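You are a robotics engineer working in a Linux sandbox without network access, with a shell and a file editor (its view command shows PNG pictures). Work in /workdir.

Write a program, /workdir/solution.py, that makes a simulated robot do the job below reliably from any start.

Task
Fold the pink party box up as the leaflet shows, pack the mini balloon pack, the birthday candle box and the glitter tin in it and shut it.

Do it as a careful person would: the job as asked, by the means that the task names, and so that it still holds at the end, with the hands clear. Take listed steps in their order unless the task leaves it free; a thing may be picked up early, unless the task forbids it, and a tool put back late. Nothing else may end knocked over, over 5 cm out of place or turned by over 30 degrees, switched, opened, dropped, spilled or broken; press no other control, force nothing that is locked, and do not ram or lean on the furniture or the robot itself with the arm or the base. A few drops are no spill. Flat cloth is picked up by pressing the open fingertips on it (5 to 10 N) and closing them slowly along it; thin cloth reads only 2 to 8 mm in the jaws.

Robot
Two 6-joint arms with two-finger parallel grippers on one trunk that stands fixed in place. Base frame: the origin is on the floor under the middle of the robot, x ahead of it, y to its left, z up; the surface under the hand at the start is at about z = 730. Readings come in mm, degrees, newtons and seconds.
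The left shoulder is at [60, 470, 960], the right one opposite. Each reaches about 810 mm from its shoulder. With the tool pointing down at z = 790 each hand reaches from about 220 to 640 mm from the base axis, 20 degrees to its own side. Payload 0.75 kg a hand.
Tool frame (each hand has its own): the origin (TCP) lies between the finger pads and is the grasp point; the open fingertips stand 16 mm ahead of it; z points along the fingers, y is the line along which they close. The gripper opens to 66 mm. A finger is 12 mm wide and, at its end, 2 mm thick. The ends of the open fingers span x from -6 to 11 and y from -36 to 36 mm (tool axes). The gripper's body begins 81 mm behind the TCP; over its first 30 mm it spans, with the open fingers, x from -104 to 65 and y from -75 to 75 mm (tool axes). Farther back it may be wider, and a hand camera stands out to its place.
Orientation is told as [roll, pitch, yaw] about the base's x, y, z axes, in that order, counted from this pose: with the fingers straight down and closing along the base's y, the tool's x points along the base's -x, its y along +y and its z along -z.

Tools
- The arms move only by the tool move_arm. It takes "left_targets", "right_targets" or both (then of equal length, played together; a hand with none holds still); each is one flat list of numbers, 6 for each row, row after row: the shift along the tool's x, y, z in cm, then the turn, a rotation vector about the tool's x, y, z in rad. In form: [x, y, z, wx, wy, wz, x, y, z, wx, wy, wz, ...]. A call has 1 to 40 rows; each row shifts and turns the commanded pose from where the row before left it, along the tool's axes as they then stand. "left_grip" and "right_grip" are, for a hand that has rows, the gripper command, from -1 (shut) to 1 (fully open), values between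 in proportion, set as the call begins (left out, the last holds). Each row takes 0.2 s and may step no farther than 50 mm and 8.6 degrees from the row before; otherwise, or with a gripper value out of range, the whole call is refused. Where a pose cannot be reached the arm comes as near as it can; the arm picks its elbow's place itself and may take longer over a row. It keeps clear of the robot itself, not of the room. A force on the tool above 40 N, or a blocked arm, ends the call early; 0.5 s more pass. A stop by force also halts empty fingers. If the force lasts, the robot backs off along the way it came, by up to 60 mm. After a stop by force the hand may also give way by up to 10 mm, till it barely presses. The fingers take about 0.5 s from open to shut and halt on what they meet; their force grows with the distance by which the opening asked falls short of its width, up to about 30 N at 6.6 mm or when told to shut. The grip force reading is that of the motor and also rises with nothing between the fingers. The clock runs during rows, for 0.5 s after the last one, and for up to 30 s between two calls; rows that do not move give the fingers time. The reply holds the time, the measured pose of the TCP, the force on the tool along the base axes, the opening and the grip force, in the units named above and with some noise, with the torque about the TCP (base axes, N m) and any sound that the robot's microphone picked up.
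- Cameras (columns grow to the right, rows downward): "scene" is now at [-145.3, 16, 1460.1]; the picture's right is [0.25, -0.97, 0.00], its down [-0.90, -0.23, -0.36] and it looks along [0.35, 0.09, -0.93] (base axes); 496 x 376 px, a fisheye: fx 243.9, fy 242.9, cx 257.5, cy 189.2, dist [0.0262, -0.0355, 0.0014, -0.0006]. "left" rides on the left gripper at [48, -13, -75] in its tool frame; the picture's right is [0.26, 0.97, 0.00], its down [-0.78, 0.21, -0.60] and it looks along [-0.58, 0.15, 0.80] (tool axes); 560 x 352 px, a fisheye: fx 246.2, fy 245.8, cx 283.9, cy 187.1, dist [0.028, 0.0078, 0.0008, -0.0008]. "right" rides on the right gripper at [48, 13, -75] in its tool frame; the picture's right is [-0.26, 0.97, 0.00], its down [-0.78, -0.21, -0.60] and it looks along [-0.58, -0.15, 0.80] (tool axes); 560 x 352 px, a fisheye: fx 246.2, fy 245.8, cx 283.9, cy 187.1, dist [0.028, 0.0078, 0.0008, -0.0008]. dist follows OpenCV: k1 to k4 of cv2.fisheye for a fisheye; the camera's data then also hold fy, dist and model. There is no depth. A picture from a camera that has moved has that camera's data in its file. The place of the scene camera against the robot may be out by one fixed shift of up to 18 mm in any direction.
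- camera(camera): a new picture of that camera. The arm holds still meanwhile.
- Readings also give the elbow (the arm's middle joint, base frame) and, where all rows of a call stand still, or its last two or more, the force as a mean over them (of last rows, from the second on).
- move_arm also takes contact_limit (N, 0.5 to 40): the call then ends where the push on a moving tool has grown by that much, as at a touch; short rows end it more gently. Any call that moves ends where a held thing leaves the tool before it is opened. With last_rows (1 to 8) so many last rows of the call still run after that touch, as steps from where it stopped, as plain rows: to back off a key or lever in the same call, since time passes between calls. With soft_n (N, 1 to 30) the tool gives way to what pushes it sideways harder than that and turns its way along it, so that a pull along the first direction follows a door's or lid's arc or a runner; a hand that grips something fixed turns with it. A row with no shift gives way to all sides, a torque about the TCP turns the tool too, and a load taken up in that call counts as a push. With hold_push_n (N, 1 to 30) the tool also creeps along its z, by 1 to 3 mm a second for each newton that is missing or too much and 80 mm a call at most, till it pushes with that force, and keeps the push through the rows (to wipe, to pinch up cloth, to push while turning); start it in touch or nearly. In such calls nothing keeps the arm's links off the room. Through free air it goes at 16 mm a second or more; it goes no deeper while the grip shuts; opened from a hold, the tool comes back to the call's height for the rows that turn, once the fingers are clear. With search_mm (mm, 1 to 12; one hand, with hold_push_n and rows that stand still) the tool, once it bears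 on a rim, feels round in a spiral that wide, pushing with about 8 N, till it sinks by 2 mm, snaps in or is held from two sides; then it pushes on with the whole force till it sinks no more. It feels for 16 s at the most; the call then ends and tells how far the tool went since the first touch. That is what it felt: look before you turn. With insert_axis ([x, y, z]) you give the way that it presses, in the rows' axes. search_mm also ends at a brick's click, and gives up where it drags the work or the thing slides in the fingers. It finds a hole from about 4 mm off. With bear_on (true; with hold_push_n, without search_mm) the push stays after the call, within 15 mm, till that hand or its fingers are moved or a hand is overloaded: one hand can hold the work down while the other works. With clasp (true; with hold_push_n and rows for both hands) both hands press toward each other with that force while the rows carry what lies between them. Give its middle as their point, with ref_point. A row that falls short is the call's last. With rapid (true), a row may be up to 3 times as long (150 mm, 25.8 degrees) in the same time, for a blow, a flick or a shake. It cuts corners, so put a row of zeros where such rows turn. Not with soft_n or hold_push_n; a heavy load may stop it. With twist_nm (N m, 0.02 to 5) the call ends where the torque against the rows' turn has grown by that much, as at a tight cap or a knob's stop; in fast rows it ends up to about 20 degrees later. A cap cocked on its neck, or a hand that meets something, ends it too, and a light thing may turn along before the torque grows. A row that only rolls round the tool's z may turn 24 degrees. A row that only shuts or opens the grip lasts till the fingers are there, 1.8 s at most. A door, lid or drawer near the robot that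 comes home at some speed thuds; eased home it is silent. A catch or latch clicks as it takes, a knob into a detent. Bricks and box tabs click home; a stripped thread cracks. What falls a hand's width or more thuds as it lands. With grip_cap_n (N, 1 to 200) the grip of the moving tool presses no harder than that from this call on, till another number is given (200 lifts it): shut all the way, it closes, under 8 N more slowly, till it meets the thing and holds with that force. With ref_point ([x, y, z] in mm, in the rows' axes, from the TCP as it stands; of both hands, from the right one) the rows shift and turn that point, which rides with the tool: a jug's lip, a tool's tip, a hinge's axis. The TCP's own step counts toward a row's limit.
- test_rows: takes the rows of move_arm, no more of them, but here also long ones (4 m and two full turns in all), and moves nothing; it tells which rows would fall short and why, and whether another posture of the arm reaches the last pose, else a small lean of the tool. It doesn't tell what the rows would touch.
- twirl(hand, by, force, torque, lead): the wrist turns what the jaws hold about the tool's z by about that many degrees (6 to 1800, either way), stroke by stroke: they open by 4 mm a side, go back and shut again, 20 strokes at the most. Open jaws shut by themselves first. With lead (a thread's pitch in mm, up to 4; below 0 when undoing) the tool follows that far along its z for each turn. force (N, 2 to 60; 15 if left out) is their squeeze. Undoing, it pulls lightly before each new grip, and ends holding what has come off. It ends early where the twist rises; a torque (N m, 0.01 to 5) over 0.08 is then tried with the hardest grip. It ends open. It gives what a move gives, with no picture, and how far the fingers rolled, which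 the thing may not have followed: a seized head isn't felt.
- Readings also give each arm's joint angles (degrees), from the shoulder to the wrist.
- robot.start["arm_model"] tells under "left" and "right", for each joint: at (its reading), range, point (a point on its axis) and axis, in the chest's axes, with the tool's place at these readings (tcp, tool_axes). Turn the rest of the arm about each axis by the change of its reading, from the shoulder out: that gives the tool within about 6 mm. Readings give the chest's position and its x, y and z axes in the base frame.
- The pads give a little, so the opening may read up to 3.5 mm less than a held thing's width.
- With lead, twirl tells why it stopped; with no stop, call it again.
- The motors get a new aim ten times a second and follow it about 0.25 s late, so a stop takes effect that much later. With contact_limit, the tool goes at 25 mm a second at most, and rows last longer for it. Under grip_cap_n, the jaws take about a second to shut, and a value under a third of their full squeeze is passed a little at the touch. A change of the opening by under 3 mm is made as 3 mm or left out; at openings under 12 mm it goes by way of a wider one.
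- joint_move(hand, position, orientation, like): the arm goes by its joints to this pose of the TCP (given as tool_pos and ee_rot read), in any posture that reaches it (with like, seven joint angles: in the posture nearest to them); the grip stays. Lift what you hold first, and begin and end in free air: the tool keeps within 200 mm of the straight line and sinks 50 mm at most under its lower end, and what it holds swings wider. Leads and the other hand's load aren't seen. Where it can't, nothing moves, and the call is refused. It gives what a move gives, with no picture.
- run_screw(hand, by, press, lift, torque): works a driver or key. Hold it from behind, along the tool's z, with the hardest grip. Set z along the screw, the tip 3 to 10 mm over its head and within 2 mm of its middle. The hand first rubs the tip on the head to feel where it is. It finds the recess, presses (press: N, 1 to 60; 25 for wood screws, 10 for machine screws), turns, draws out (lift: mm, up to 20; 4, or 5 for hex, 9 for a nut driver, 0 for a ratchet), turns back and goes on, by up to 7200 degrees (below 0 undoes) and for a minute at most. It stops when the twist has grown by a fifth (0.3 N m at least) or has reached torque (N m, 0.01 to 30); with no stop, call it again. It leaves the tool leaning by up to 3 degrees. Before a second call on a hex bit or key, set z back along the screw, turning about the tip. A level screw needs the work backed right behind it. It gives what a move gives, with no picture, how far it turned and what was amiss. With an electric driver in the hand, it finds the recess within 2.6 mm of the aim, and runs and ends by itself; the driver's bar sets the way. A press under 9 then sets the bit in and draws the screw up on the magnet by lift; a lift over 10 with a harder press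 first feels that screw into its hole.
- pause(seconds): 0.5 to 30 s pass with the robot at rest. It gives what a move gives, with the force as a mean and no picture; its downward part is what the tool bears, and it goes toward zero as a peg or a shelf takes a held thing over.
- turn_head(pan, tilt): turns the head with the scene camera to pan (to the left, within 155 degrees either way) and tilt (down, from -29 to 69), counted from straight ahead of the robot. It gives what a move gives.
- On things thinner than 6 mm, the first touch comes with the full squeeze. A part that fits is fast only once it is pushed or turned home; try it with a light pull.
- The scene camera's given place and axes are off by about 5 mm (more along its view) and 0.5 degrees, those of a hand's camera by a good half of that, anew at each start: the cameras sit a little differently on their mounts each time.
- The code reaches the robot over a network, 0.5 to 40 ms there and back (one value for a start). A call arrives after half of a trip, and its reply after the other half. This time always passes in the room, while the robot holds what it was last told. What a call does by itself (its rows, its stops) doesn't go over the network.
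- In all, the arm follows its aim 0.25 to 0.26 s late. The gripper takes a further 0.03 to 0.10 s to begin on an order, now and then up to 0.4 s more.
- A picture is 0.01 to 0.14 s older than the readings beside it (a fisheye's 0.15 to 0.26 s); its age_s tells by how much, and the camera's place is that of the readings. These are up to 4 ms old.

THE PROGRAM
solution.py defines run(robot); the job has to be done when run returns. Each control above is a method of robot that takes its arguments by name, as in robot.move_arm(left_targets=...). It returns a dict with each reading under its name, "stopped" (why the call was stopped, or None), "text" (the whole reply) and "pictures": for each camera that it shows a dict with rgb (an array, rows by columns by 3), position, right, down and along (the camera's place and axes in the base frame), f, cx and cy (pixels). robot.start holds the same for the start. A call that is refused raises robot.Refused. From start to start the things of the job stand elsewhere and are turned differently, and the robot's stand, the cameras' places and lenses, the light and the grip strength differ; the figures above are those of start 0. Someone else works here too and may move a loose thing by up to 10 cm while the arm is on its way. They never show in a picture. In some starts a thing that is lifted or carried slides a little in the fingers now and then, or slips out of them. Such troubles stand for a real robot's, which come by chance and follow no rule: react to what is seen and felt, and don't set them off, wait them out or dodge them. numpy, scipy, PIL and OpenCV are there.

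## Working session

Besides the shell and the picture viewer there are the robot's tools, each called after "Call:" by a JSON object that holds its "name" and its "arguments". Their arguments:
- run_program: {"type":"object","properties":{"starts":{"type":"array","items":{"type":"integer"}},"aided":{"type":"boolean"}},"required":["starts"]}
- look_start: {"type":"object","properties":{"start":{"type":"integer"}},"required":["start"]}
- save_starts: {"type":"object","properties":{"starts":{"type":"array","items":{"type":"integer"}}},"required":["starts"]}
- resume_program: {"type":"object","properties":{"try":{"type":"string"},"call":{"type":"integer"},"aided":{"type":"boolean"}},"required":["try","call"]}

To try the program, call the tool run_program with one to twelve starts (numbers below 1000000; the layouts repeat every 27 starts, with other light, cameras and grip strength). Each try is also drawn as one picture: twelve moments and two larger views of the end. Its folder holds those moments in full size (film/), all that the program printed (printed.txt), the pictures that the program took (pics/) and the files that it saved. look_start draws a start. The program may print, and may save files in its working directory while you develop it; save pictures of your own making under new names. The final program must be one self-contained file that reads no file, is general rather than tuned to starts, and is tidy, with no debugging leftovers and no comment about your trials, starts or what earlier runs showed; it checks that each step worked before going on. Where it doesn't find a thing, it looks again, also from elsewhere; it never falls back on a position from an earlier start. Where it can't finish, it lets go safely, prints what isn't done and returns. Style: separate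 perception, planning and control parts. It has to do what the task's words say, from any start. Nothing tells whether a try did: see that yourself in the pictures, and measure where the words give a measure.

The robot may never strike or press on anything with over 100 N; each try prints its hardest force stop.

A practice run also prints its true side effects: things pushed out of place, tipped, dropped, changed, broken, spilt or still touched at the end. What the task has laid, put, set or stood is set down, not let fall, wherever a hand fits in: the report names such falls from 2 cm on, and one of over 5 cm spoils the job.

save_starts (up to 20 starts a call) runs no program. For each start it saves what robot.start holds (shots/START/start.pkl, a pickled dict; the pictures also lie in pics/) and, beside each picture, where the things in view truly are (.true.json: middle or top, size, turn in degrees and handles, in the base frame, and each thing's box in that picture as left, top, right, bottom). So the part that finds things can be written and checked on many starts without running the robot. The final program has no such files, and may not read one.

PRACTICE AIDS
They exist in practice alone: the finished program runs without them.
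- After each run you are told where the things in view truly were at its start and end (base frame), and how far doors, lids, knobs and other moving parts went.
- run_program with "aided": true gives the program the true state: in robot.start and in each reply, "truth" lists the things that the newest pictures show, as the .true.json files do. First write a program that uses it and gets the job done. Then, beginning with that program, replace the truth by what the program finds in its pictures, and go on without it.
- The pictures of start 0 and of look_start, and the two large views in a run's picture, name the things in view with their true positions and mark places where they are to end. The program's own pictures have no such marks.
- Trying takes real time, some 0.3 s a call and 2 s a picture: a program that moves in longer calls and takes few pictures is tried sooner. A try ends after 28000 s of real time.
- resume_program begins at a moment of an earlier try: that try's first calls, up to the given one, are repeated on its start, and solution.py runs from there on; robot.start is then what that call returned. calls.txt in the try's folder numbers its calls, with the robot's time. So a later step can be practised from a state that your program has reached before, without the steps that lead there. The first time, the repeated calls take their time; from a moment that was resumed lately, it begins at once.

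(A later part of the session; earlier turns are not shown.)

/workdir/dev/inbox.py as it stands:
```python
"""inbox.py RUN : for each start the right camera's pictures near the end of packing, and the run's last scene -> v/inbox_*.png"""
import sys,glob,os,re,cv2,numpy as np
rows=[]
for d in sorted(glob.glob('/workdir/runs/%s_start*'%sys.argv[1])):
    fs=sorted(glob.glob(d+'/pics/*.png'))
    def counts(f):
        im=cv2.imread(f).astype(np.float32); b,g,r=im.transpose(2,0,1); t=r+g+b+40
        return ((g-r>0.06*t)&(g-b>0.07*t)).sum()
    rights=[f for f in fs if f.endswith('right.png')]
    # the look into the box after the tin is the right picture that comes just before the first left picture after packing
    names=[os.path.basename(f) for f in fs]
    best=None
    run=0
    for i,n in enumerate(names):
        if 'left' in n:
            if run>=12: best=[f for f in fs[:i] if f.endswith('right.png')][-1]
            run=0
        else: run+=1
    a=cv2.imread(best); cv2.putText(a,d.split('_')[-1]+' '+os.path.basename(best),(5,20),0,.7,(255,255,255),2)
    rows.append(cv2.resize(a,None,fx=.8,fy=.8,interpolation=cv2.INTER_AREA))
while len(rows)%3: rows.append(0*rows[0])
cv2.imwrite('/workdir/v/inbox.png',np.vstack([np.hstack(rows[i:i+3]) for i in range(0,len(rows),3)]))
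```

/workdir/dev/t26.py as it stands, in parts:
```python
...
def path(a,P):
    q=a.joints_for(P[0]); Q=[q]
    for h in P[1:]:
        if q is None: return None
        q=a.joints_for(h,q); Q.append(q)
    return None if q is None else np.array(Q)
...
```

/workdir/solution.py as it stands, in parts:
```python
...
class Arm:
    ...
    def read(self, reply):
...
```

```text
truly, at the start (base frame, mm): pink party box middle [335.0, 290.0, 731.0], turned -92.0 degrees; mini balloon pack middle [280.0, -64.0, 747.0], turned 84.0 degrees; pink party box inside top [339.0, 290.0, 733.0], turned -92.0 degrees; birthday candle box middle [448.0, -94.0, 747.0], turned 77.0 degrees; glitter tin middle [364.0, -79.0, 747.0], turned 80.0 degrees; goods board middle [364.0, -79.0, 734.0], turned 80.0 degrees; pink party box left back ear middle [415.0, 390.0, 731.0], turned to 0.0 degrees (shut 90.0, open 0.0); pink party box left lid wing middle [494.0, 377.0, 731.0], turned to 0.0 degrees (shut 90.0, open 0.0); pink party box left outer wall middle [338.0, 401.0, 731.0], turned to -0.0 degrees (shut 90.0, open 0.0); pink party box left wall top middle [339.0, 432.0, 731.0], turned to -0.0 degrees (shut 90.0, open 0.0); pink party box left inner wall middle [340.0, 462.0, 731.0], turned to -0.0 degrees (shut 90.0, open 0.0); pink party box back wall middle [414.0, 288.0, 731.0], turned to -0.0 degrees (shut 90.0, open 0.0); pink party box lid middle [491.0, 285.0, 731.0], turned to -0.0 degrees (shut 90.0, open 0.0); pink party box right inner wall middle [329.0, 119.0, 731.0], turned to -0.0 degrees (shut 90.0, open 0.0); box leaflet middle [656.0, 582.0, 863.0], turned -81.0 degrees; pink party box tuck flap middle [565.0, 283.0, 731.0], turned to -0.0 degrees (shut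 90.0, open 0.0)
truly, at the end (base frame, mm): pink party box inside top [325.0, 109.0, 733.0], turned -89.0 degrees; pink party box right wall top middle [323.0, 29.0, 787.0], turned to 82.2 degrees (shut 90.0, open 0.0); goods board middle [364.0, -79.0, 734.0], turned 80.0 degrees; pink party box right outer wall middle [323.0, 25.0, 759.0], turned to 89.5 degrees (shut 90.0, open 0.0); pink party box right inner wall middle [323.0, 32.0, 761.0], turned to 97.0 degrees (shut 90.0, open 0.0); pink party box right lid wing middle [324.0, 39.0, 764.0], turned to 96.2 degrees (shut 90.0, open 0.0); pink party box left wall top middle [320.0, 189.0, 787.0], turned to 84.9 degrees (shut 90.0, open 0.0); pink party box left outer wall middle [320.0, 192.0, 759.0], turned to 89.5 degrees (shut 90.0, open 0.0); pink party box left inner wall middle [320.0, 185.0, 760.0], turned to 94.3 degrees (shut 90.0, open 0.0); pink party box left front ear middle [290.0, 188.0, 758.0], turned to 89.4 degrees (shut 90.0, open 0.0); pink party box lid middle [322.0, 109.0, 784.0], turned to 91.3 degrees (shut 90.0, open 0.0); pink party box back wall middle [372.0, 110.0, 759.0], turned to 91.3 degrees (shut 90.0, open 0.0); pink party box front wall middle [270.0, 108.0, 759.0], turned to 89.1 degrees (shut 90.0, open 0.0); pink party box tuck flap middle [273.0, 108.0, 758.0], turned to 88.3 degrees (shut 90.0, open 0.0); box leaflet middle [656.0, 582.0, 863.0], turned -81.0 degrees; bubble tub middle [618.0, -417.0, 1172.0], turned -89.0 degrees
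truly, parts that move: pink party box left back ear turns from 90 (shut) to 0 (open) degrees: 0 at the start, -0.2 to 141.1 on the way, 89.5 at the end; pink party box left lid wing turns from 90 (shut) to 0 (open) degrees: 0 at the start, -1.8 to 163.5 on the way, 97.1 at the end; pink party box left outer wall turns from 90 (shut) to 0 (open) degrees: -0 at the start, -0.1 to 90.5 on the way, 89.5 at the end; pink party box left wall top turns from 90 (shut) to 0 (open) degrees: -0 at the start, -0 to 99.5 on the way, 84.9 at the end; pink party box left inner wall turns from 90 (shut) to 0 (open) degrees: -0 at the start, -3.2 to 109.7 on the way, 94.3 at the end; pink party box back wall turns from 90 (shut) to 0 (open) degrees: -0 at the start, -0.1 to 134.3 on the way, 91.3 at the end; pink party box lid turns from 90 (shut) to 0 (open) degrees: -0 at the start, -1.5 to 91.3 on the way, 91.3 at the end; pink party box right inner wall turns from 90 (shut) to 0 (open) degrees: -0 at the start, -3 to 110.6 on the way, 97 at the end
The box is folded, packed and shut.

start 255: the program ran to its end; ended at 825 s after 510 calls; force stops 0; side effects: none; picture: runs/120_start255/film.png
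truly, at the start (base frame, mm): pink party box middle [328.0, 201.0, 731.0], turned -101.0 degrees; mini balloon pack middle [354.0, -262.0, 747.0], turned -164.0 degrees; pink party box inside top [332.0, 200.0, 733.0], turned -101.0 degrees; birthday candle box middle [317.0, -96.0, 747.0], turned -171.0 degrees; glitter tin middle [335.0, -179.0, 747.0], turned -168.0 degrees; pink party box back wall middle [405.0, 185.0, 731.0], turned to -0.0 degrees (shut 90.0, open 0.0); pink party box right back ear middle [384.0, 85.0, 731.0], turned to 0.0 degrees (shut 90.0, open 0.0); goods board middle [335.0, -179.0, 734.0], turned -168.0 degrees; pink party box lid middle [481.0, 170.0, 731.0], turned to -0.0 degrees (shut 90.0, open 0.0); pink party box right outer wall middle [306.0, 92.0, 731.0], turned to -0.0 degrees (shut 90.0, open 0.0); pink party box right lid wing middle [464.0, 79.0, 731.0], turned to 0.0 degrees (shut 90.0, open 0.0); pink party box right wall top middle [300.0, 62.0, 731.0], turned to -0.0 degrees (shut 90.0, open 0.0); pink party box left back ear middle [424.0, 286.0, 731.0], turned to 0.0 degrees (shut 90.0, open 0.0); pink party box front wall middle [251.0, 216.0, 731.0], turned to 0.0 degrees (shut 90.0, open 0.0); pink party box left lid wing middle [500.0, 260.0, 731.0], turned to 0.0 degrees (shut 90.0, open 0.0); pink party box right inner wall middle [294.0, 32.0, 731.0], turned to -0.0 degrees (shut 90.0, open 0.0)
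truly, at the end (base frame, mm): pink party box inside top [322.0, 105.0, 733.0], turned -88.0 degrees; goods board middle [335.0, -179.0, 734.0], turned -168.0 degrees; pink party box right wall top middle [320.0, 25.0, 787.0], turned to 81.8 degrees (shut 90.0, open 0.0); pink party box right outer wall middle [320.0, 22.0, 759.0], turned to 89.5 degrees (shut 90.0, open 0.0); pink party box right inner wall middle [320.0, 29.0, 761.0], turned to 97.4 degrees (shut 90.0, open 0.0); pink party box right lid wing middle [321.0, 35.0, 764.0], turned to 94.6 degrees (shut 90.0, open 0.0); pink party box left wall top middle [316.0, 185.0, 787.0], turned to 82.8 degrees (shut 90.0, open 0.0); pink party box left outer wall middle [316.0, 189.0, 759.0], turned to 89.5 degrees (shut 90.0, open 0.0); pink party box left inner wall middle [316.0, 182.0, 761.0], turned to 96.3 degrees (shut 90.0, open 0.0); pink party box left front ear middle [286.0, 185.0, 758.0], turned to 89.4 degrees (shut 90.0, open 0.0); pink party box lid middle [318.0, 105.0, 784.0], turned to 91.5 degrees (shut 90.0, open 0.0); pink party box back wall middle [369.0, 107.0, 759.0], turned to 91.1 degrees (shut 90.0, open 0.0); pink party box tuck flap middle [269.0, 104.0, 758.0], turned to 88.0 degrees (shut 90.0, open 0.0); pink party box front wall middle [266.0, 104.0, 759.0], turned to 89.3 degrees (shut 90.0, open 0.0); link lead middle [640.0, -147.0, 733.0]; link plug middle [618.0, -14.0, 738.0], turned 166.0 degrees
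truly, parts that move: pink party box back wall turns from 90 (shut) to 0 (open) degrees: -0 at the start, -0.2 to 136 on the way, 91.1 at the end; pink party box right back ear turns from 90 (shut) to 0 (open) degrees: 0 at the start, -1.4 to 138.5 on the way, 89.4 at the end; pink party box lid turns from 90 (shut) to 0 (open) degrees: -0 at the start, -1.7 to 91.5 on the way, 91.5 at the end; pink party box right outer wall turns from 90 (shut) to 0 (open) degrees: -0 at the start, -6.5 to 90.5 on the way, 89.5 at the end; pink party box right lid wing turns from 90 (shut) to 0 (open) degrees: 0 at the start, -1.8 to 159.3 on the way, 94.6 at the end; pink party box right wall top turns from 90 (shut) to 0 (open) degrees: -0 at the start, -2.4 to 99.4 on the way, 81.8 at the end; pink party box left back ear turns from 90 (shut) to 0 (open) degrees: 0 at the start, -1.7 to 143.4 on the way, 89.4 at the end; pink party box front wall turns from 90 (shut) to 0 (open) degrees: 0 at the start, 0 to 138.5 on the way, 89.3 at the end
The box is folded, packed and shut.

start 256: the program ran to its end; ended at 825 s after 517 calls; force stops 0; side effects: none; picture: runs/120_start256/film.png
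truly, at the start (base frame, mm): pink party box middle [399.0, 285.0, 731.0], turned -83.0 degrees; mini balloon pack middle [311.0, -128.0, 747.0], turned 111.0 degrees; pink party box inside top [403.0, 285.0, 733.0], turned -83.0 degrees; birthday candle box middle [474.0, -79.0, 747.0], turned 104.0 degrees; glitter tin middle [392.0, -103.0, 747.0], turned 107.0 degrees; pink party box left outer wall middle [386.0, 395.0, 731.0], turned to -0.0 degrees (shut 90.0, open 0.0); pink party box back wall middle [478.0, 294.0, 731.0], turned to -0.0 degrees (shut 90.0, open 0.0); pink party box left back ear middle [464.0, 396.0, 731.0], turned to 0.0 degrees (shut 90.0, open 0.0); pink party box left wall top middle [383.0, 426.0, 731.0], turned to -0.0 degrees (shut 90.0, open 0.0); pink party box front wall middle [321.0, 276.0, 731.0], turned to 0.0 degrees (shut 90.0, open 0.0); pink party box left front ear middle [310.0, 377.0, 731.0], turned to -0.0 degrees (shut 90.0, open 0.0); pink party box left inner wall middle [379.0, 455.0, 731.0], turned to -0.0 degrees (shut 90.0, open 0.0); pink party box left lid wing middle [544.0, 395.0, 731.0], turned to 0.0 degrees (shut 90.0, open 0.0); pink party box lid middle [555.0, 303.0, 731.0], turned to -0.0 degrees (shut 90.0, open 0.0); goods board middle [392.0, -103.0, 734.0], turned 107.0 degrees; pink party box right outer wall middle [412.0, 175.0, 731.0], turned to -0.0 degrees (shut 90.0, open 0.0)
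truly, at the end (base frame, mm): pink party box inside top [328.0, 106.0, 733.0], turned -88.0 degrees; goods board middle [392.0, -103.0, 734.0], turned 107.0 degrees; pink party box right wall top middle [327.0, 25.0, 787.0], turned to 85.4 degrees (shut 90.0, open 0.0); pink party box right outer wall middle [327.0, 22.0, 759.0], turned to 89.5 degrees (shut 90.0, open 0.0); pink party box right inner wall middle [327.0, 29.0, 760.0], turned to 93.8 degrees (shut 90.0, open 0.0); pink party box right lid wing middle [327.0, 35.0, 764.0], turned to 94.5 degrees (shut 90.0, open 0.0); pink party box left wall top middle [321.0, 186.0, 787.0], turned to 84.6 degrees (shut 90.0, open 0.0); pink party box left outer wall middle [321.0, 189.0, 759.0], turned to 89.5 degrees (shut 90.0, open 0.0); pink party box left inner wall middle [321.0, 182.0, 760.0], turned to 94.6 degrees (shut 90.0, open 0.0); pink party box left front ear middle [292.0, 185.0, 758.0], turned to 89.4 degrees (shut 90.0, open 0.0); pink party box lid middle [324.0, 106.0, 784.0], turned to 91.3 degrees (shut 90.0, open 0.0); pink party box back wall middle [375.0, 107.0, 759.0], turned to 91.3 degrees (shut 90.0, open 0.0); pink party box tuck flap middle [275.0, 104.0, 758.0], turned to 88.3 degrees (shut 90.0, open 0.0); pink party box front wall middle [272.0, 104.0, 759.0], turned to 89.1 degrees (shut 90.0, open 0.0); bubble tub middle [618.0, -417.0, 1172.0], turned -89.0 degrees; confetti tube middle [620.0, -424.0, 845.0], turned -95.0 degrees
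truly, parts that move: pink party box left outer wall turns from 90 (shut) to 0 (open) degrees: -0 at the start, -0.2 to 90.5 on the way, 89.5 at the end; pink party box back wall turns from 90 (shut) to 0 (open) degrees: -0 at the start, -0.3 to 135.7 on the way, 91.3 at the end; pink party box left back ear turns from 90 (shut) to 0 (open) degrees: 0 at the start, -1.5 to 141.6 on the way, 89.4 at the end; pink party box left wall top turns from 90 (shut) to 0 (open) degrees: -0 at the start, -0 to 99.5 on the way, 84.6 at the end; pink party box front wall turns from 90 (shut) to 0 (open) degrees: 0 at the start, 0 to 138 on the way, 89.1 at the end; pink party box left front ear turns from 90 (shut) to 0 (open) degrees: -0 at the start, -4.5 to 137.8 on the way, 89.4 at the end; pink party box left inner wall turns from 90 (shut) to 0 (open) degrees: -0 at the start, -2.6 to 109.8 on the way, 94.6 at the end; pink party box left lid wing turns from 90 (shut) to 0 (open) degrees: 0 at the start, -3.6 to 162.8 on the way, 96.6 at the end
The box is folded, packed and shut.

start 275: the program ran to its end; ended at 869 s after 535 calls; force stops 0; side effects: none; picture: runs/120_start275/film.png
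truly, at the start (base frame, mm): pink party box middle [470.0, 286.0, 731.0], turned -87.0 degrees; mini balloon pack middle [491.0, -233.0, 747.0], turned 162.0 degrees; pink party box inside top [474.0, 286.0, 733.0], turned -87.0 degrees; birthday candle box middle [555.0, -76.0, 747.0], turned 155.0 degrees; glitter tin middle [523.0, -154.0, 747.0], turned 158.0 degrees; pink party box front wall middle [391.0, 282.0, 731.0], turned to 0.0 degrees (shut 90.0, open 0.0); pink party box right outer wall middle [476.0, 175.0, 731.0], turned to -0.0 degrees (shut 90.0, open 0.0); pink party box right front ear middle [398.0, 180.0, 731.0], turned to -0.0 degrees (shut 90.0, open 0.0); pink party box right wall top middle [478.0, 145.0, 731.0], turned to -0.0 degrees (shut 90.0, open 0.0); pink party box back wall middle [549.0, 291.0, 731.0], turned to -0.0 degrees (shut 90.0, open 0.0); pink party box right back ear middle [553.0, 188.0, 731.0], turned to 0.0 degrees (shut 90.0, open 0.0); pink party box right inner wall middle [479.0, 115.0, 731.0], turned to -0.0 degrees (shut 90.0, open 0.0); goods board middle [523.0, -154.0, 734.0], turned 158.0 degrees; pink party box left front ear middle [387.0, 384.0, 731.0], turned to -0.0 degrees (shut 90.0, open 0.0); pink party box left outer wall middle [464.0, 397.0, 731.0], turned to -0.0 degrees (shut 90.0, open 0.0); pink party box left back ear middle [542.0, 393.0, 731.0], turned to 0.0 degrees (shut 90.0, open 0.0)
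truly, at the end (base frame, mm): pink party box inside top [368.0, 103.0, 733.0], turned -90.0 degrees; pink party box right wall top middle [364.0, 22.0, 787.0], turned to 82.1 degrees (shut 90.0, open 0.0); pink party box right outer wall middle [364.0, 19.0, 759.0], turned to 89.5 degrees (shut 90.0, open 0.0); pink party box right inner wall middle [364.0, 26.0, 761.0], turned to 97.1 degrees (shut 90.0, open 0.0); pink party box right lid wing middle [365.0, 33.0, 765.0], turned to 96.9 degrees (shut 90.0, open 0.0); pink party box left wall top middle [364.0, 183.0, 787.0], turned to 83.6 degrees (shut 90.0, open 0.0); goods board middle [523.0, -154.0, 734.0], turned 158.0 degrees; pink party box lid middle [365.0, 103.0, 784.0], turned to 91.5 degrees (shut 90.0, open 0.0); pink party box left outer wall middle [364.0, 186.0, 759.0], turned to 89.5 degrees (shut 90.0, open 0.0); pink party box left inner wall middle [364.0, 179.0, 761.0], turned to 95.6 degrees (shut 90.0, open 0.0); pink party box front wall middle [312.0, 103.0, 759.0], turned to 89.6 degrees (shut 90.0, open 0.0); pink party box tuck flap middle [315.0, 103.0, 758.0], turned to 88.0 degrees (shut 90.0, open 0.0); pink party box back wall middle [415.0, 102.0, 759.0], turned to 90.9 degrees (shut 90.0, open 0.0)
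truly, parts that move: pink party box front wall turns from 90 (shut) to 0 (open) degrees: 0 at the start, 0 to 138.5 on the way, 89.6 at the end; pink party box right outer wall turns from 90 (shut) to 0 (open) degrees: -0 at the start, -6 to 90.5 on the way, 89.5 at the end; pink party box right front ear turns from 90 (shut) to 0 (open) degrees: -0 at the start, -5.2 to 139.6 on the way, 89.4 at the end; pink party box right wall top turns from 90 (shut) to 0 (open) degrees: -0 at the start, -1.1 to 99.5 on the way, 82.1 at the end; pink party box back wall turns from 90 (shut) to 0 (open) degrees: -0 at the start, -0.1 to 134.6 on the way, 90.9 at the end; pink party box right back ear turns from 90 (shut) to 0 (open) degrees: 0 at the start, -0.3 to 142.9 on the way, 89.4 at the end; pink party box right inner wall turns from 90 (shut) to 0 (open) degrees: -0 at the start, -3.9 to 110.3 on the way, 97.1 at the end; pink party box left front ear turns from 90 (shut) to 0 (open) degrees: -0 at the start, -5.2 to 141.6 on the way, 89.4 at the end
The box is folded, packed and shut.
```

```bash
cd /workdir && md5sum solution.py final/solution.py old/solution_119.py && python3 dev/inbox.py 120; python3 dev/balloon_sheet.py 120; ls -la v/inbox.png v/balloon104.png v/ends104.png
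```

```text
1dd9516eac529b2bb339fc6834a5eca2  solution.py
1dd9516eac529b2bb339fc6834a5eca2  final/solution.py
1dd9516eac529b2bb339fc6834a5eca2  old/solution_119.py
-rw-r--r-- 1 agent agent 1637938 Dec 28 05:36 v/balloon104.png
-rw-r--r-- 1 agent agent 1527863 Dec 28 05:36 v/ends104.png
-rw-r--r-- 1 agent agent 2222732 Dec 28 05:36 v/inbox.png
```

View /workdir/v/inbox.png

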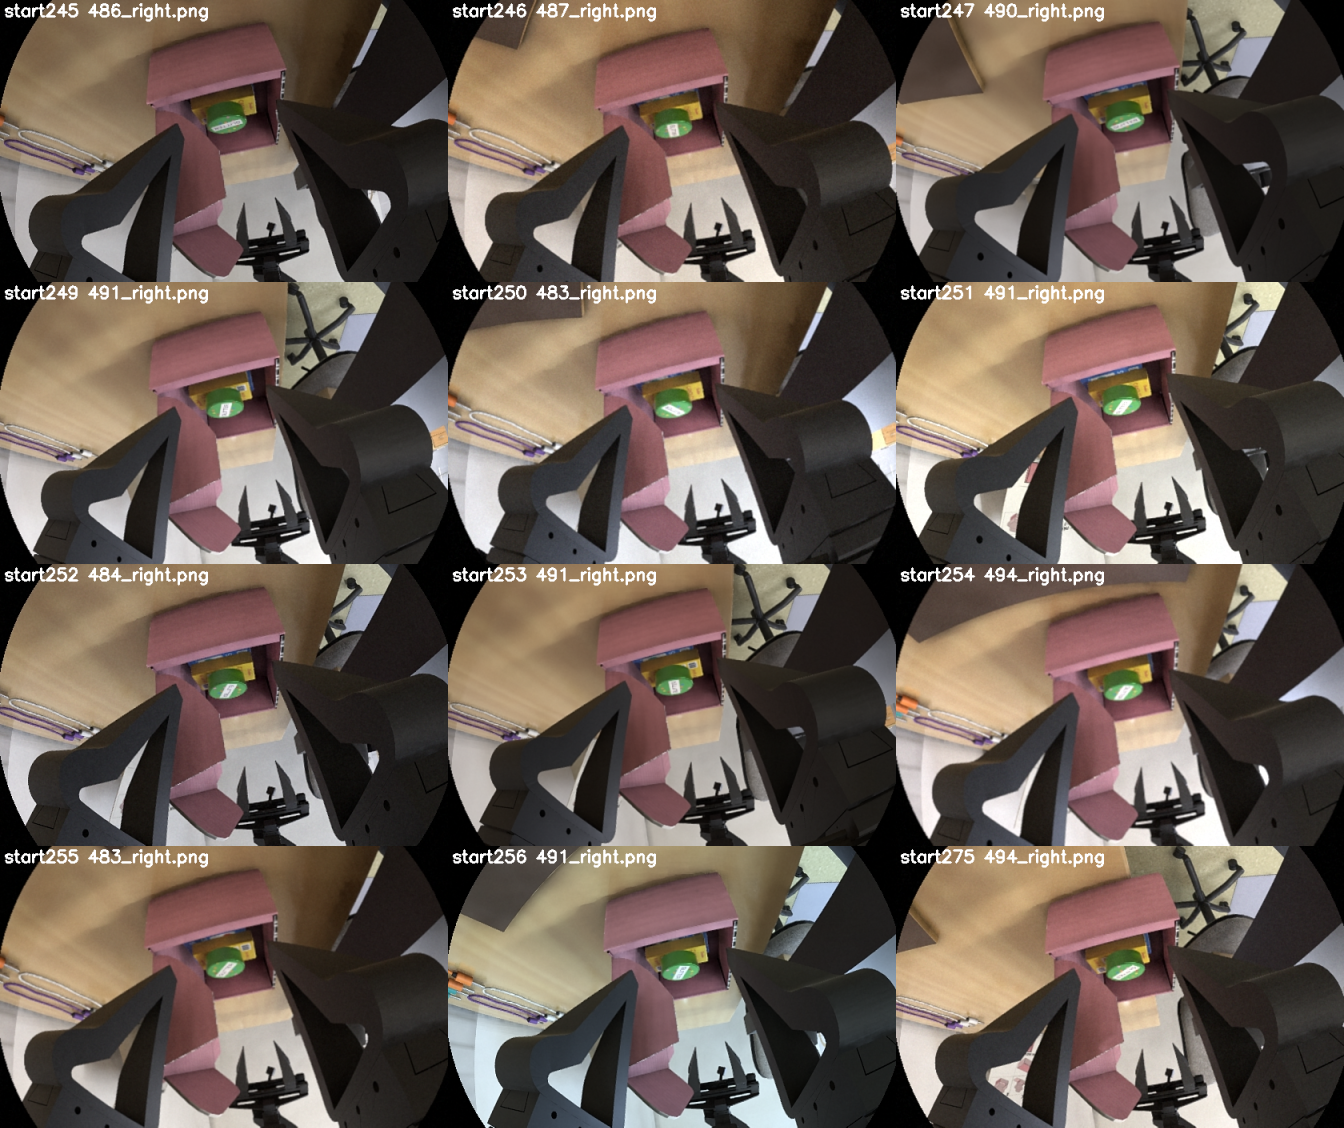

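View /workdir/v/balloon104.png

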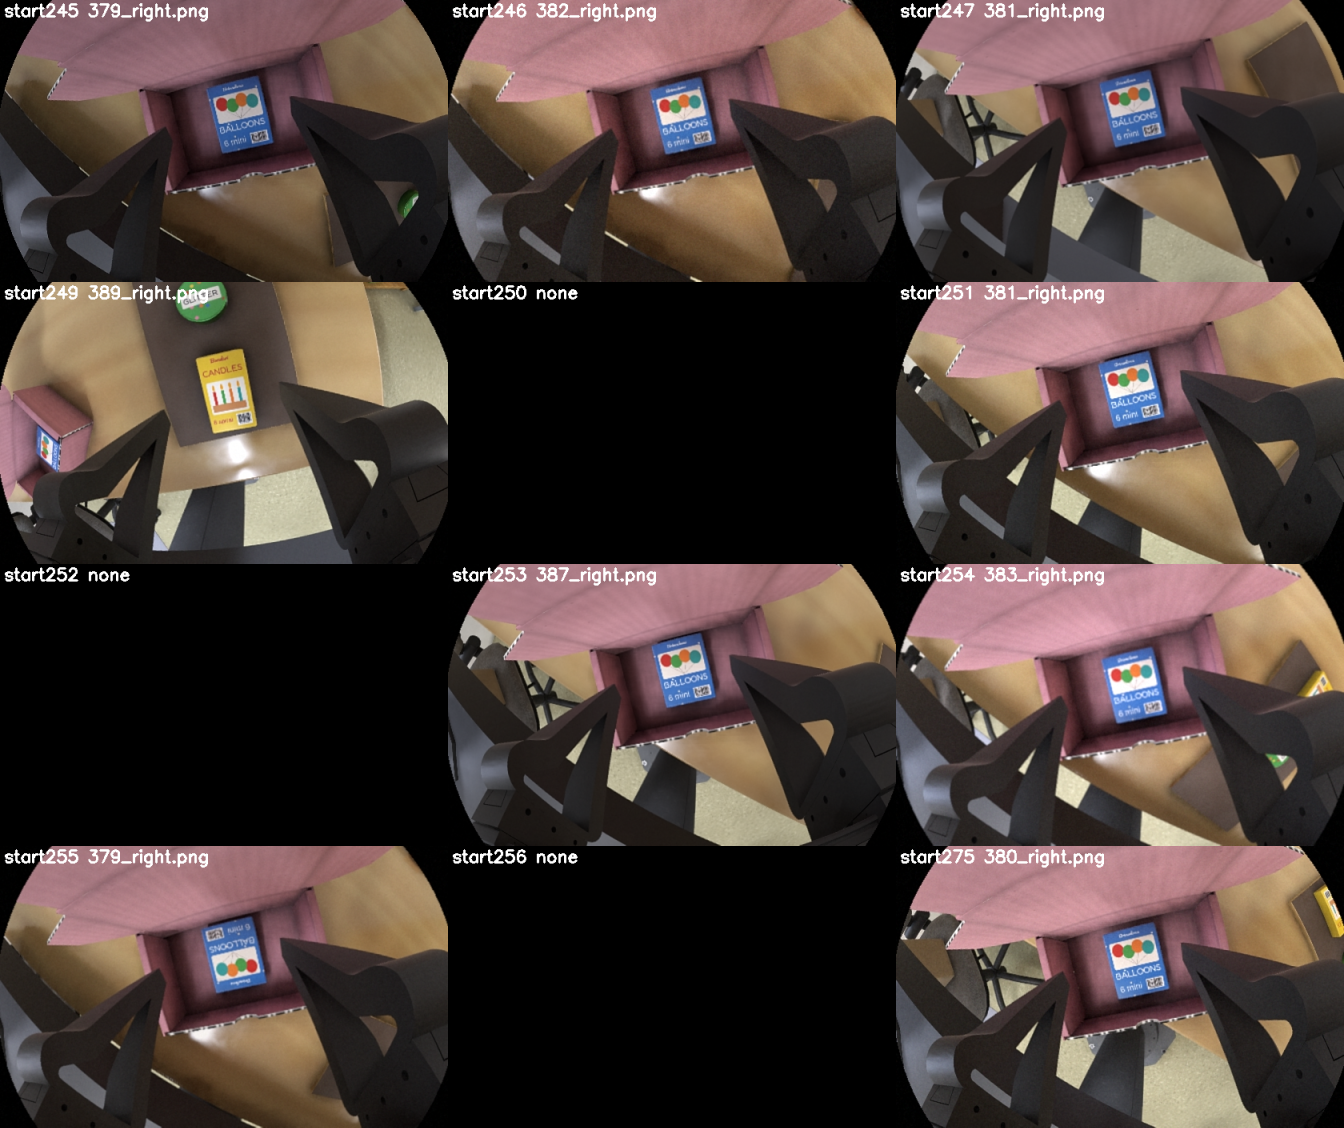

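View /workdir/v/ends104.png

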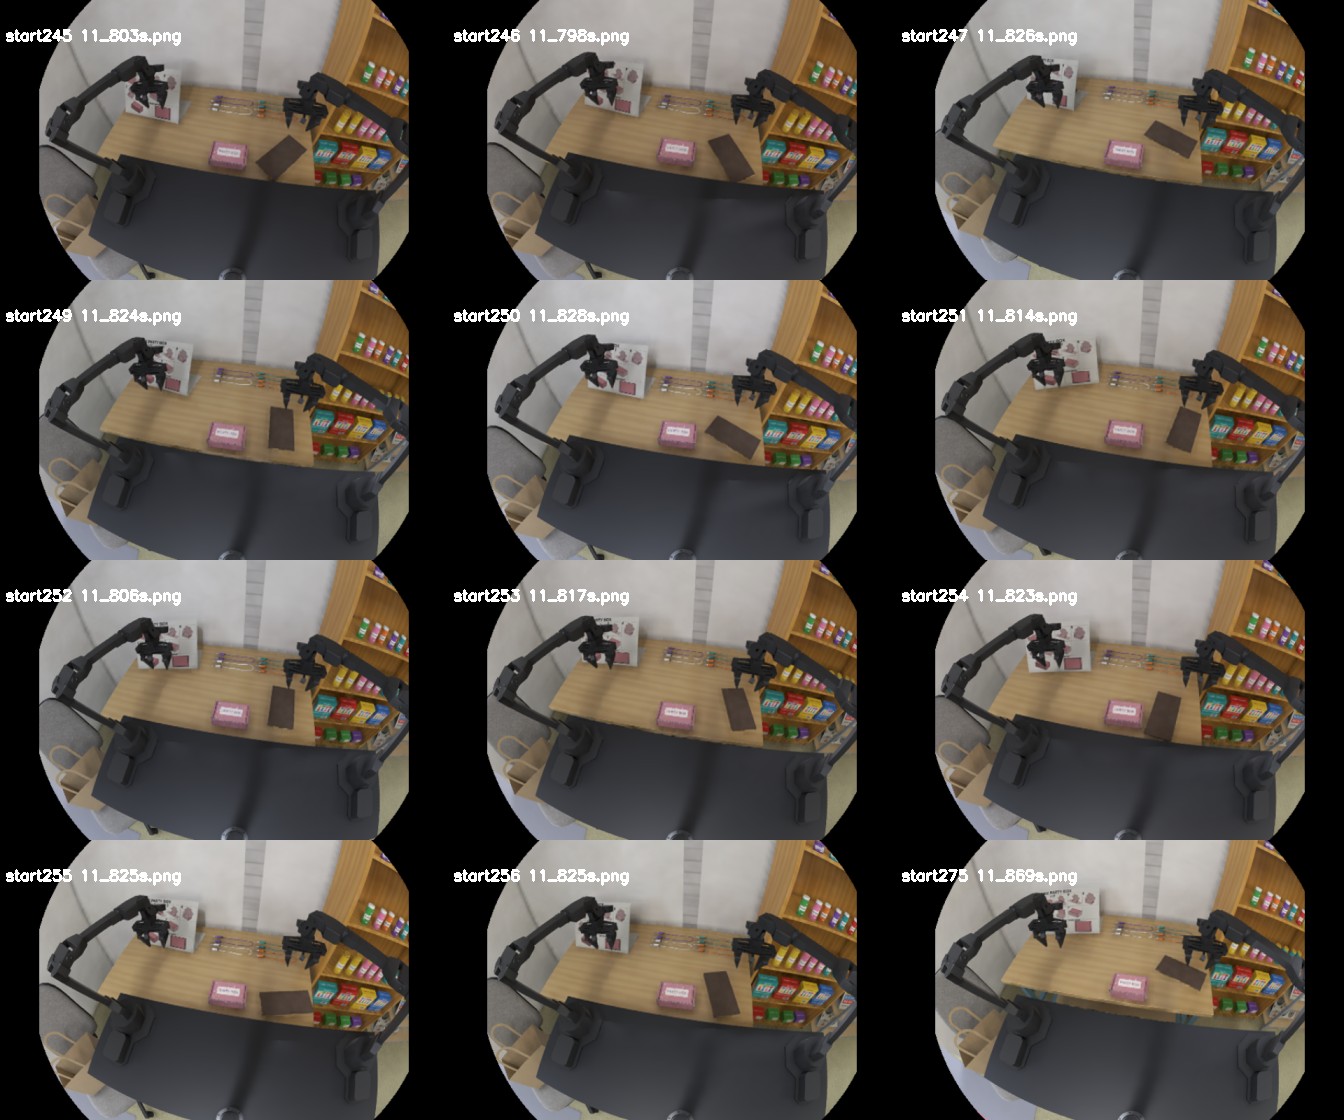

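```bash
cd /workdir && cat dev/balloon_sheet.py | head -50; ls -d */*119* */*120* 2>/dev/null | head -40
```

```text
import sys,glob,os,cv2,numpy as np
rows=[];ends=[]
for d in sorted(glob.glob('/workdir/runs/%s_start*'%sys.argv[1])):
    best=(0,None,None)
    for f in sorted(glob.glob(d+'/pics/*right.png')):
        im=cv2.imread(f); b,g,r=im.astype(np.float32).transpose(2,0,1); t=r+g+b+40
        blue=((b-r>0.14*t)&(b-g>0.05*t)).astype(np.uint8)
        pink=((r-g>0.10*t)&(b>g-0.03*t)&(r>b))
        blue=cv2.morphologyEx(blue,cv2.MORPH_CLOSE,np.ones((9,9),np.uint8))
        n,lab,st,c=cv2.connectedComponentsWithStats(blue)
        for i in range(1,n):
            if st[i,4]<150: continue
            m=(lab==i).astype(np.uint8)
            ring=(cv2.dilate(m,np.ones((31,31),np.uint8))>0)&~(cv2.dilate(m,np.ones((15,15),np.uint8))>0)
            fr=pink[ring].mean()
            if fr>0.65 and st[i,4]>best[0]: best=(st[i,4],f,c[i])
    a=cv2.imread(best[1]) if best[1] else np.zeros((352,560,3),np.uint8)
    cv2.putText(a,d.split('_')[-1]+' '+os.path.basename(best[1] or 'none'),(5,20),0,.7,(255,255,255),2)
    rows.append(cv2.resize(a,None,fx=.8,fy=.8,interpolation=cv2.INTER_AREA))
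    fl=sorted(glob.glob(d+'/film/*'))
    e=cv2.imread(fl[-1]); e=cv2.resize(e,(448,int(448*e.shape[0]/e.shape[1])),interpolation=cv2.INTER_AREA)
    cv2.putText(e,d.split('_')[-1]+' '+os.path.basename(fl[-1]),(5,40),0,.5,(255,255,255),2)
    ends.append(e)
for name,r in (('balloon',rows),('ends',ends)):
    cv2.imwrite('/workdir/v/%s104.png'%name,np.vstack([np.hstack(r[i:i+3]) for i in range(0,len(r),3)]))
old/solution_119.py
runs/094_start120
runs/119_start235
runs/119_start236
runs/119_start237
runs/119_start238
runs/119_start239
runs/119_start240
runs/119_start241
runs/119_start242
runs/119_start243
runs/119_start244
runs/119_start257
runs/119_start258
runs/120_start245
runs/120_start246
runs/120_start247
runs/120_start249
runs/120_start250
runs/120_start251
runs/120_start252
runs/120_start253
runs/120_start254
runs/120_start255
runs/120_start256
runs/120_start275
```

```bash
cd /workdir && cat > /tmp/five.py <<'E'
import glob,os,cv2,numpy as np
rows=[]
for d in ['119_start241','119_start243','120_start250','120_start252','120_start256']:
    fs=[f for f in sorted(glob.glob('/workdir/runs/%s/pics/*right.png'%d)) if 372<=int(os.path.basename(f).split('_')[0])<=398]
    print(d,[os.path.basename(f) for f in fs])
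    # pick the three with most pink (box in view)
    sc=[]
    for f in fs:
        im=cv2.imread(f); b,g,r=im.astype(np.float32).transpose(2,0,1); t=r+g+b+40
        pink=((r-g>0.06*t)&(b>g-0.03*t)&(r>b))
        blue=((b-r>0.10*t)&(b-g>0.03*t))
        sc.append((pink.sum()*(blue[60:220,220:380].sum()>300),f))
    pick=sorted([f for s,f in sorted(sc,reverse=True)[:3]])
    row=[]
    for f in pick:
        a=cv2.imread(f); cv2.putText(a,d+' '+os.path.basename(f),(5,20),0,.7,(255,255,255),2)
        row.append(cv2.resize(a,None,fx=.75,fy=.75,interpolation=cv2.INTER_AREA))
    while len(row)<3: row.append(np.zeros_like(row[0]))
    rows.append(np.hstack(row))
cv2.imwrite('/workdir/v/five.png',np.vstack(rows))
E
python3 /tmp/five.py
```

```text
119_start241 ['375_right.png', '383_right.png', '388_right.png', '392_right.png']
119_start243 ['374_right.png', '383_right.png', '388_right.png', '392_right.png']
120_start250 ['379_right.png', '384_right.png', '388_right.png', '395_right.png']
120_start252 ['375_right.png', '378_right.png', '382_right.png', '385_right.png', '389_right.png', '396_right.png']
120_start256 ['375_right.png', '383_right.png', '389_right.png', '392_right.png', '396_right.png']
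```

View /workdir/v/five.png

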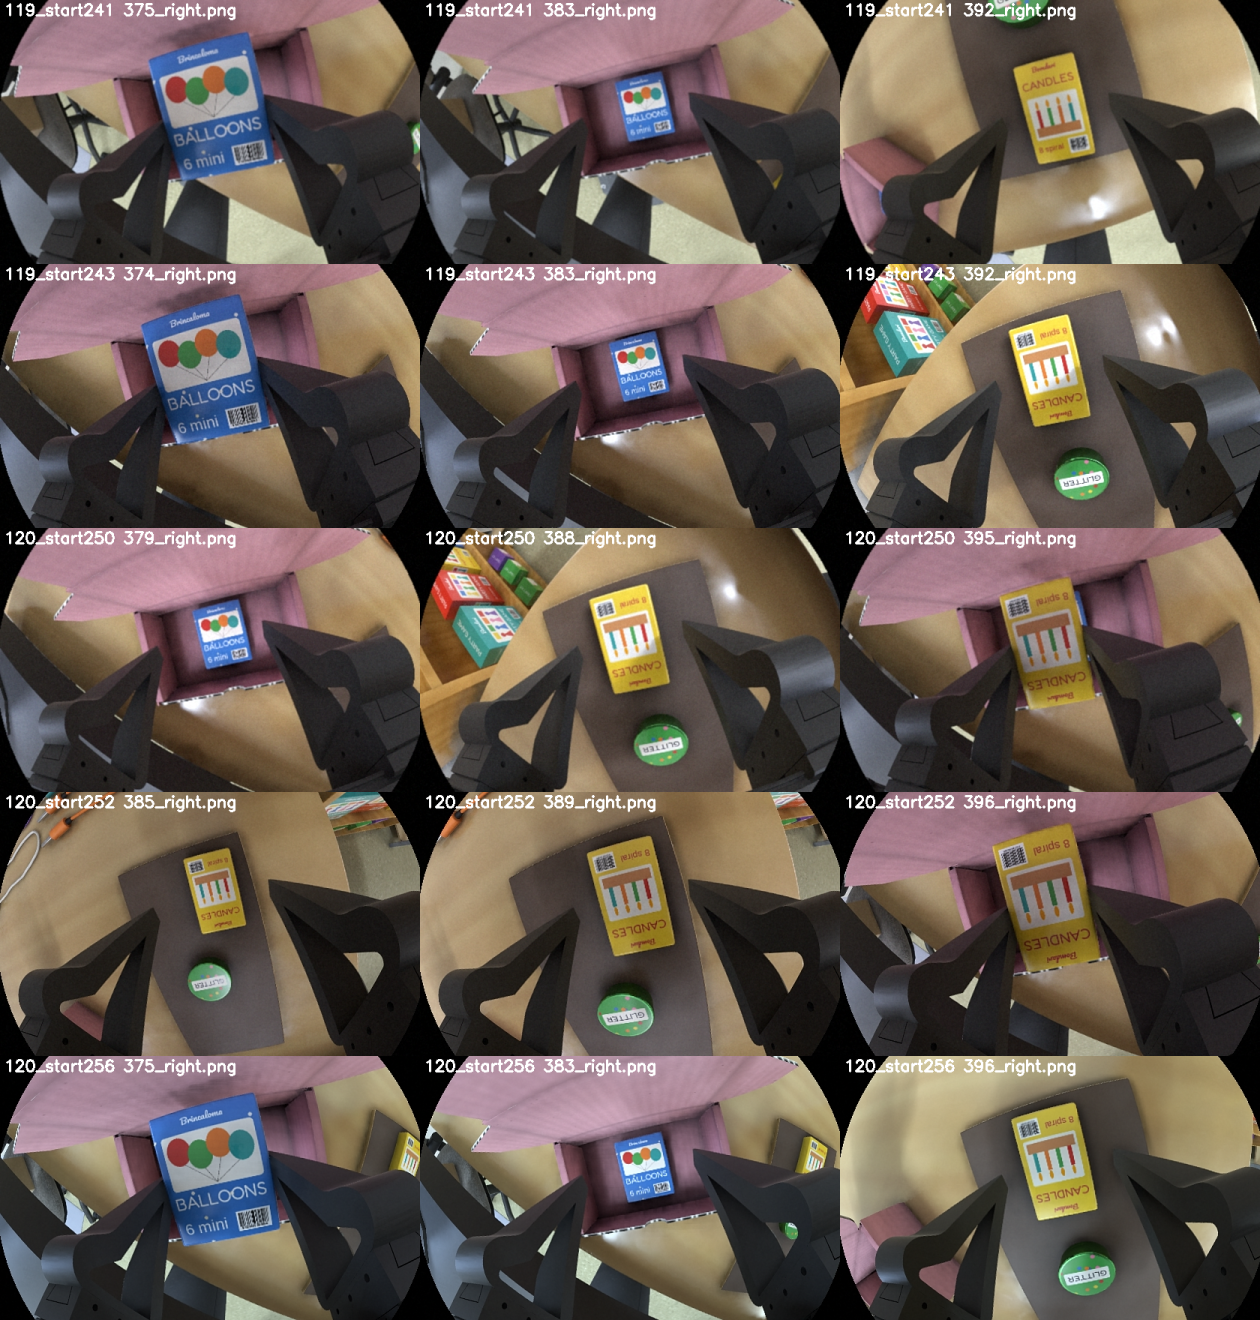

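```bash
cd /workdir && python3 - <<'E'
import cv2,numpy as np
d='/workdir/runs/120_start252/pics/'
cv2.imwrite('/workdir/v/s252.png',np.hstack([cv2.resize(cv2.imread(d+f),None,fx=.8,fy=.8,interpolation=cv2.INTER_AREA) for f in ('375_right.png','378_right.png','382_right.png')]))
E
python3 -c "import ast;ast.parse(open('solution.py').read());print('parses')"; wc -l solution.py; grep -nE "^(import|from) " solution.py; grep -nE "open\(|imread|imwrite|np\.load|pickle|truth" solution.py | head; tail -n 5 runs/120_start252/printed.txt
```

```text
parses
2098 solution.py
7:from contextlib import contextmanager, suppress
8:from functools import partial
10:import cv2
11:import numpy as np
12:from scipy.optimize import least_squares
13:from scipy.spatial import cKDTree
14:from scipy.spatial.transform import Rotation
The box is folded, packed and shut.
```

View /workdir/v/s252.png

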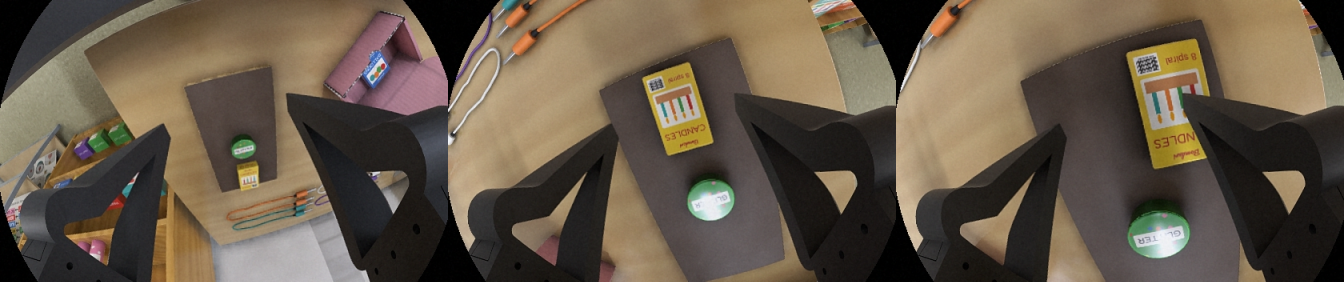

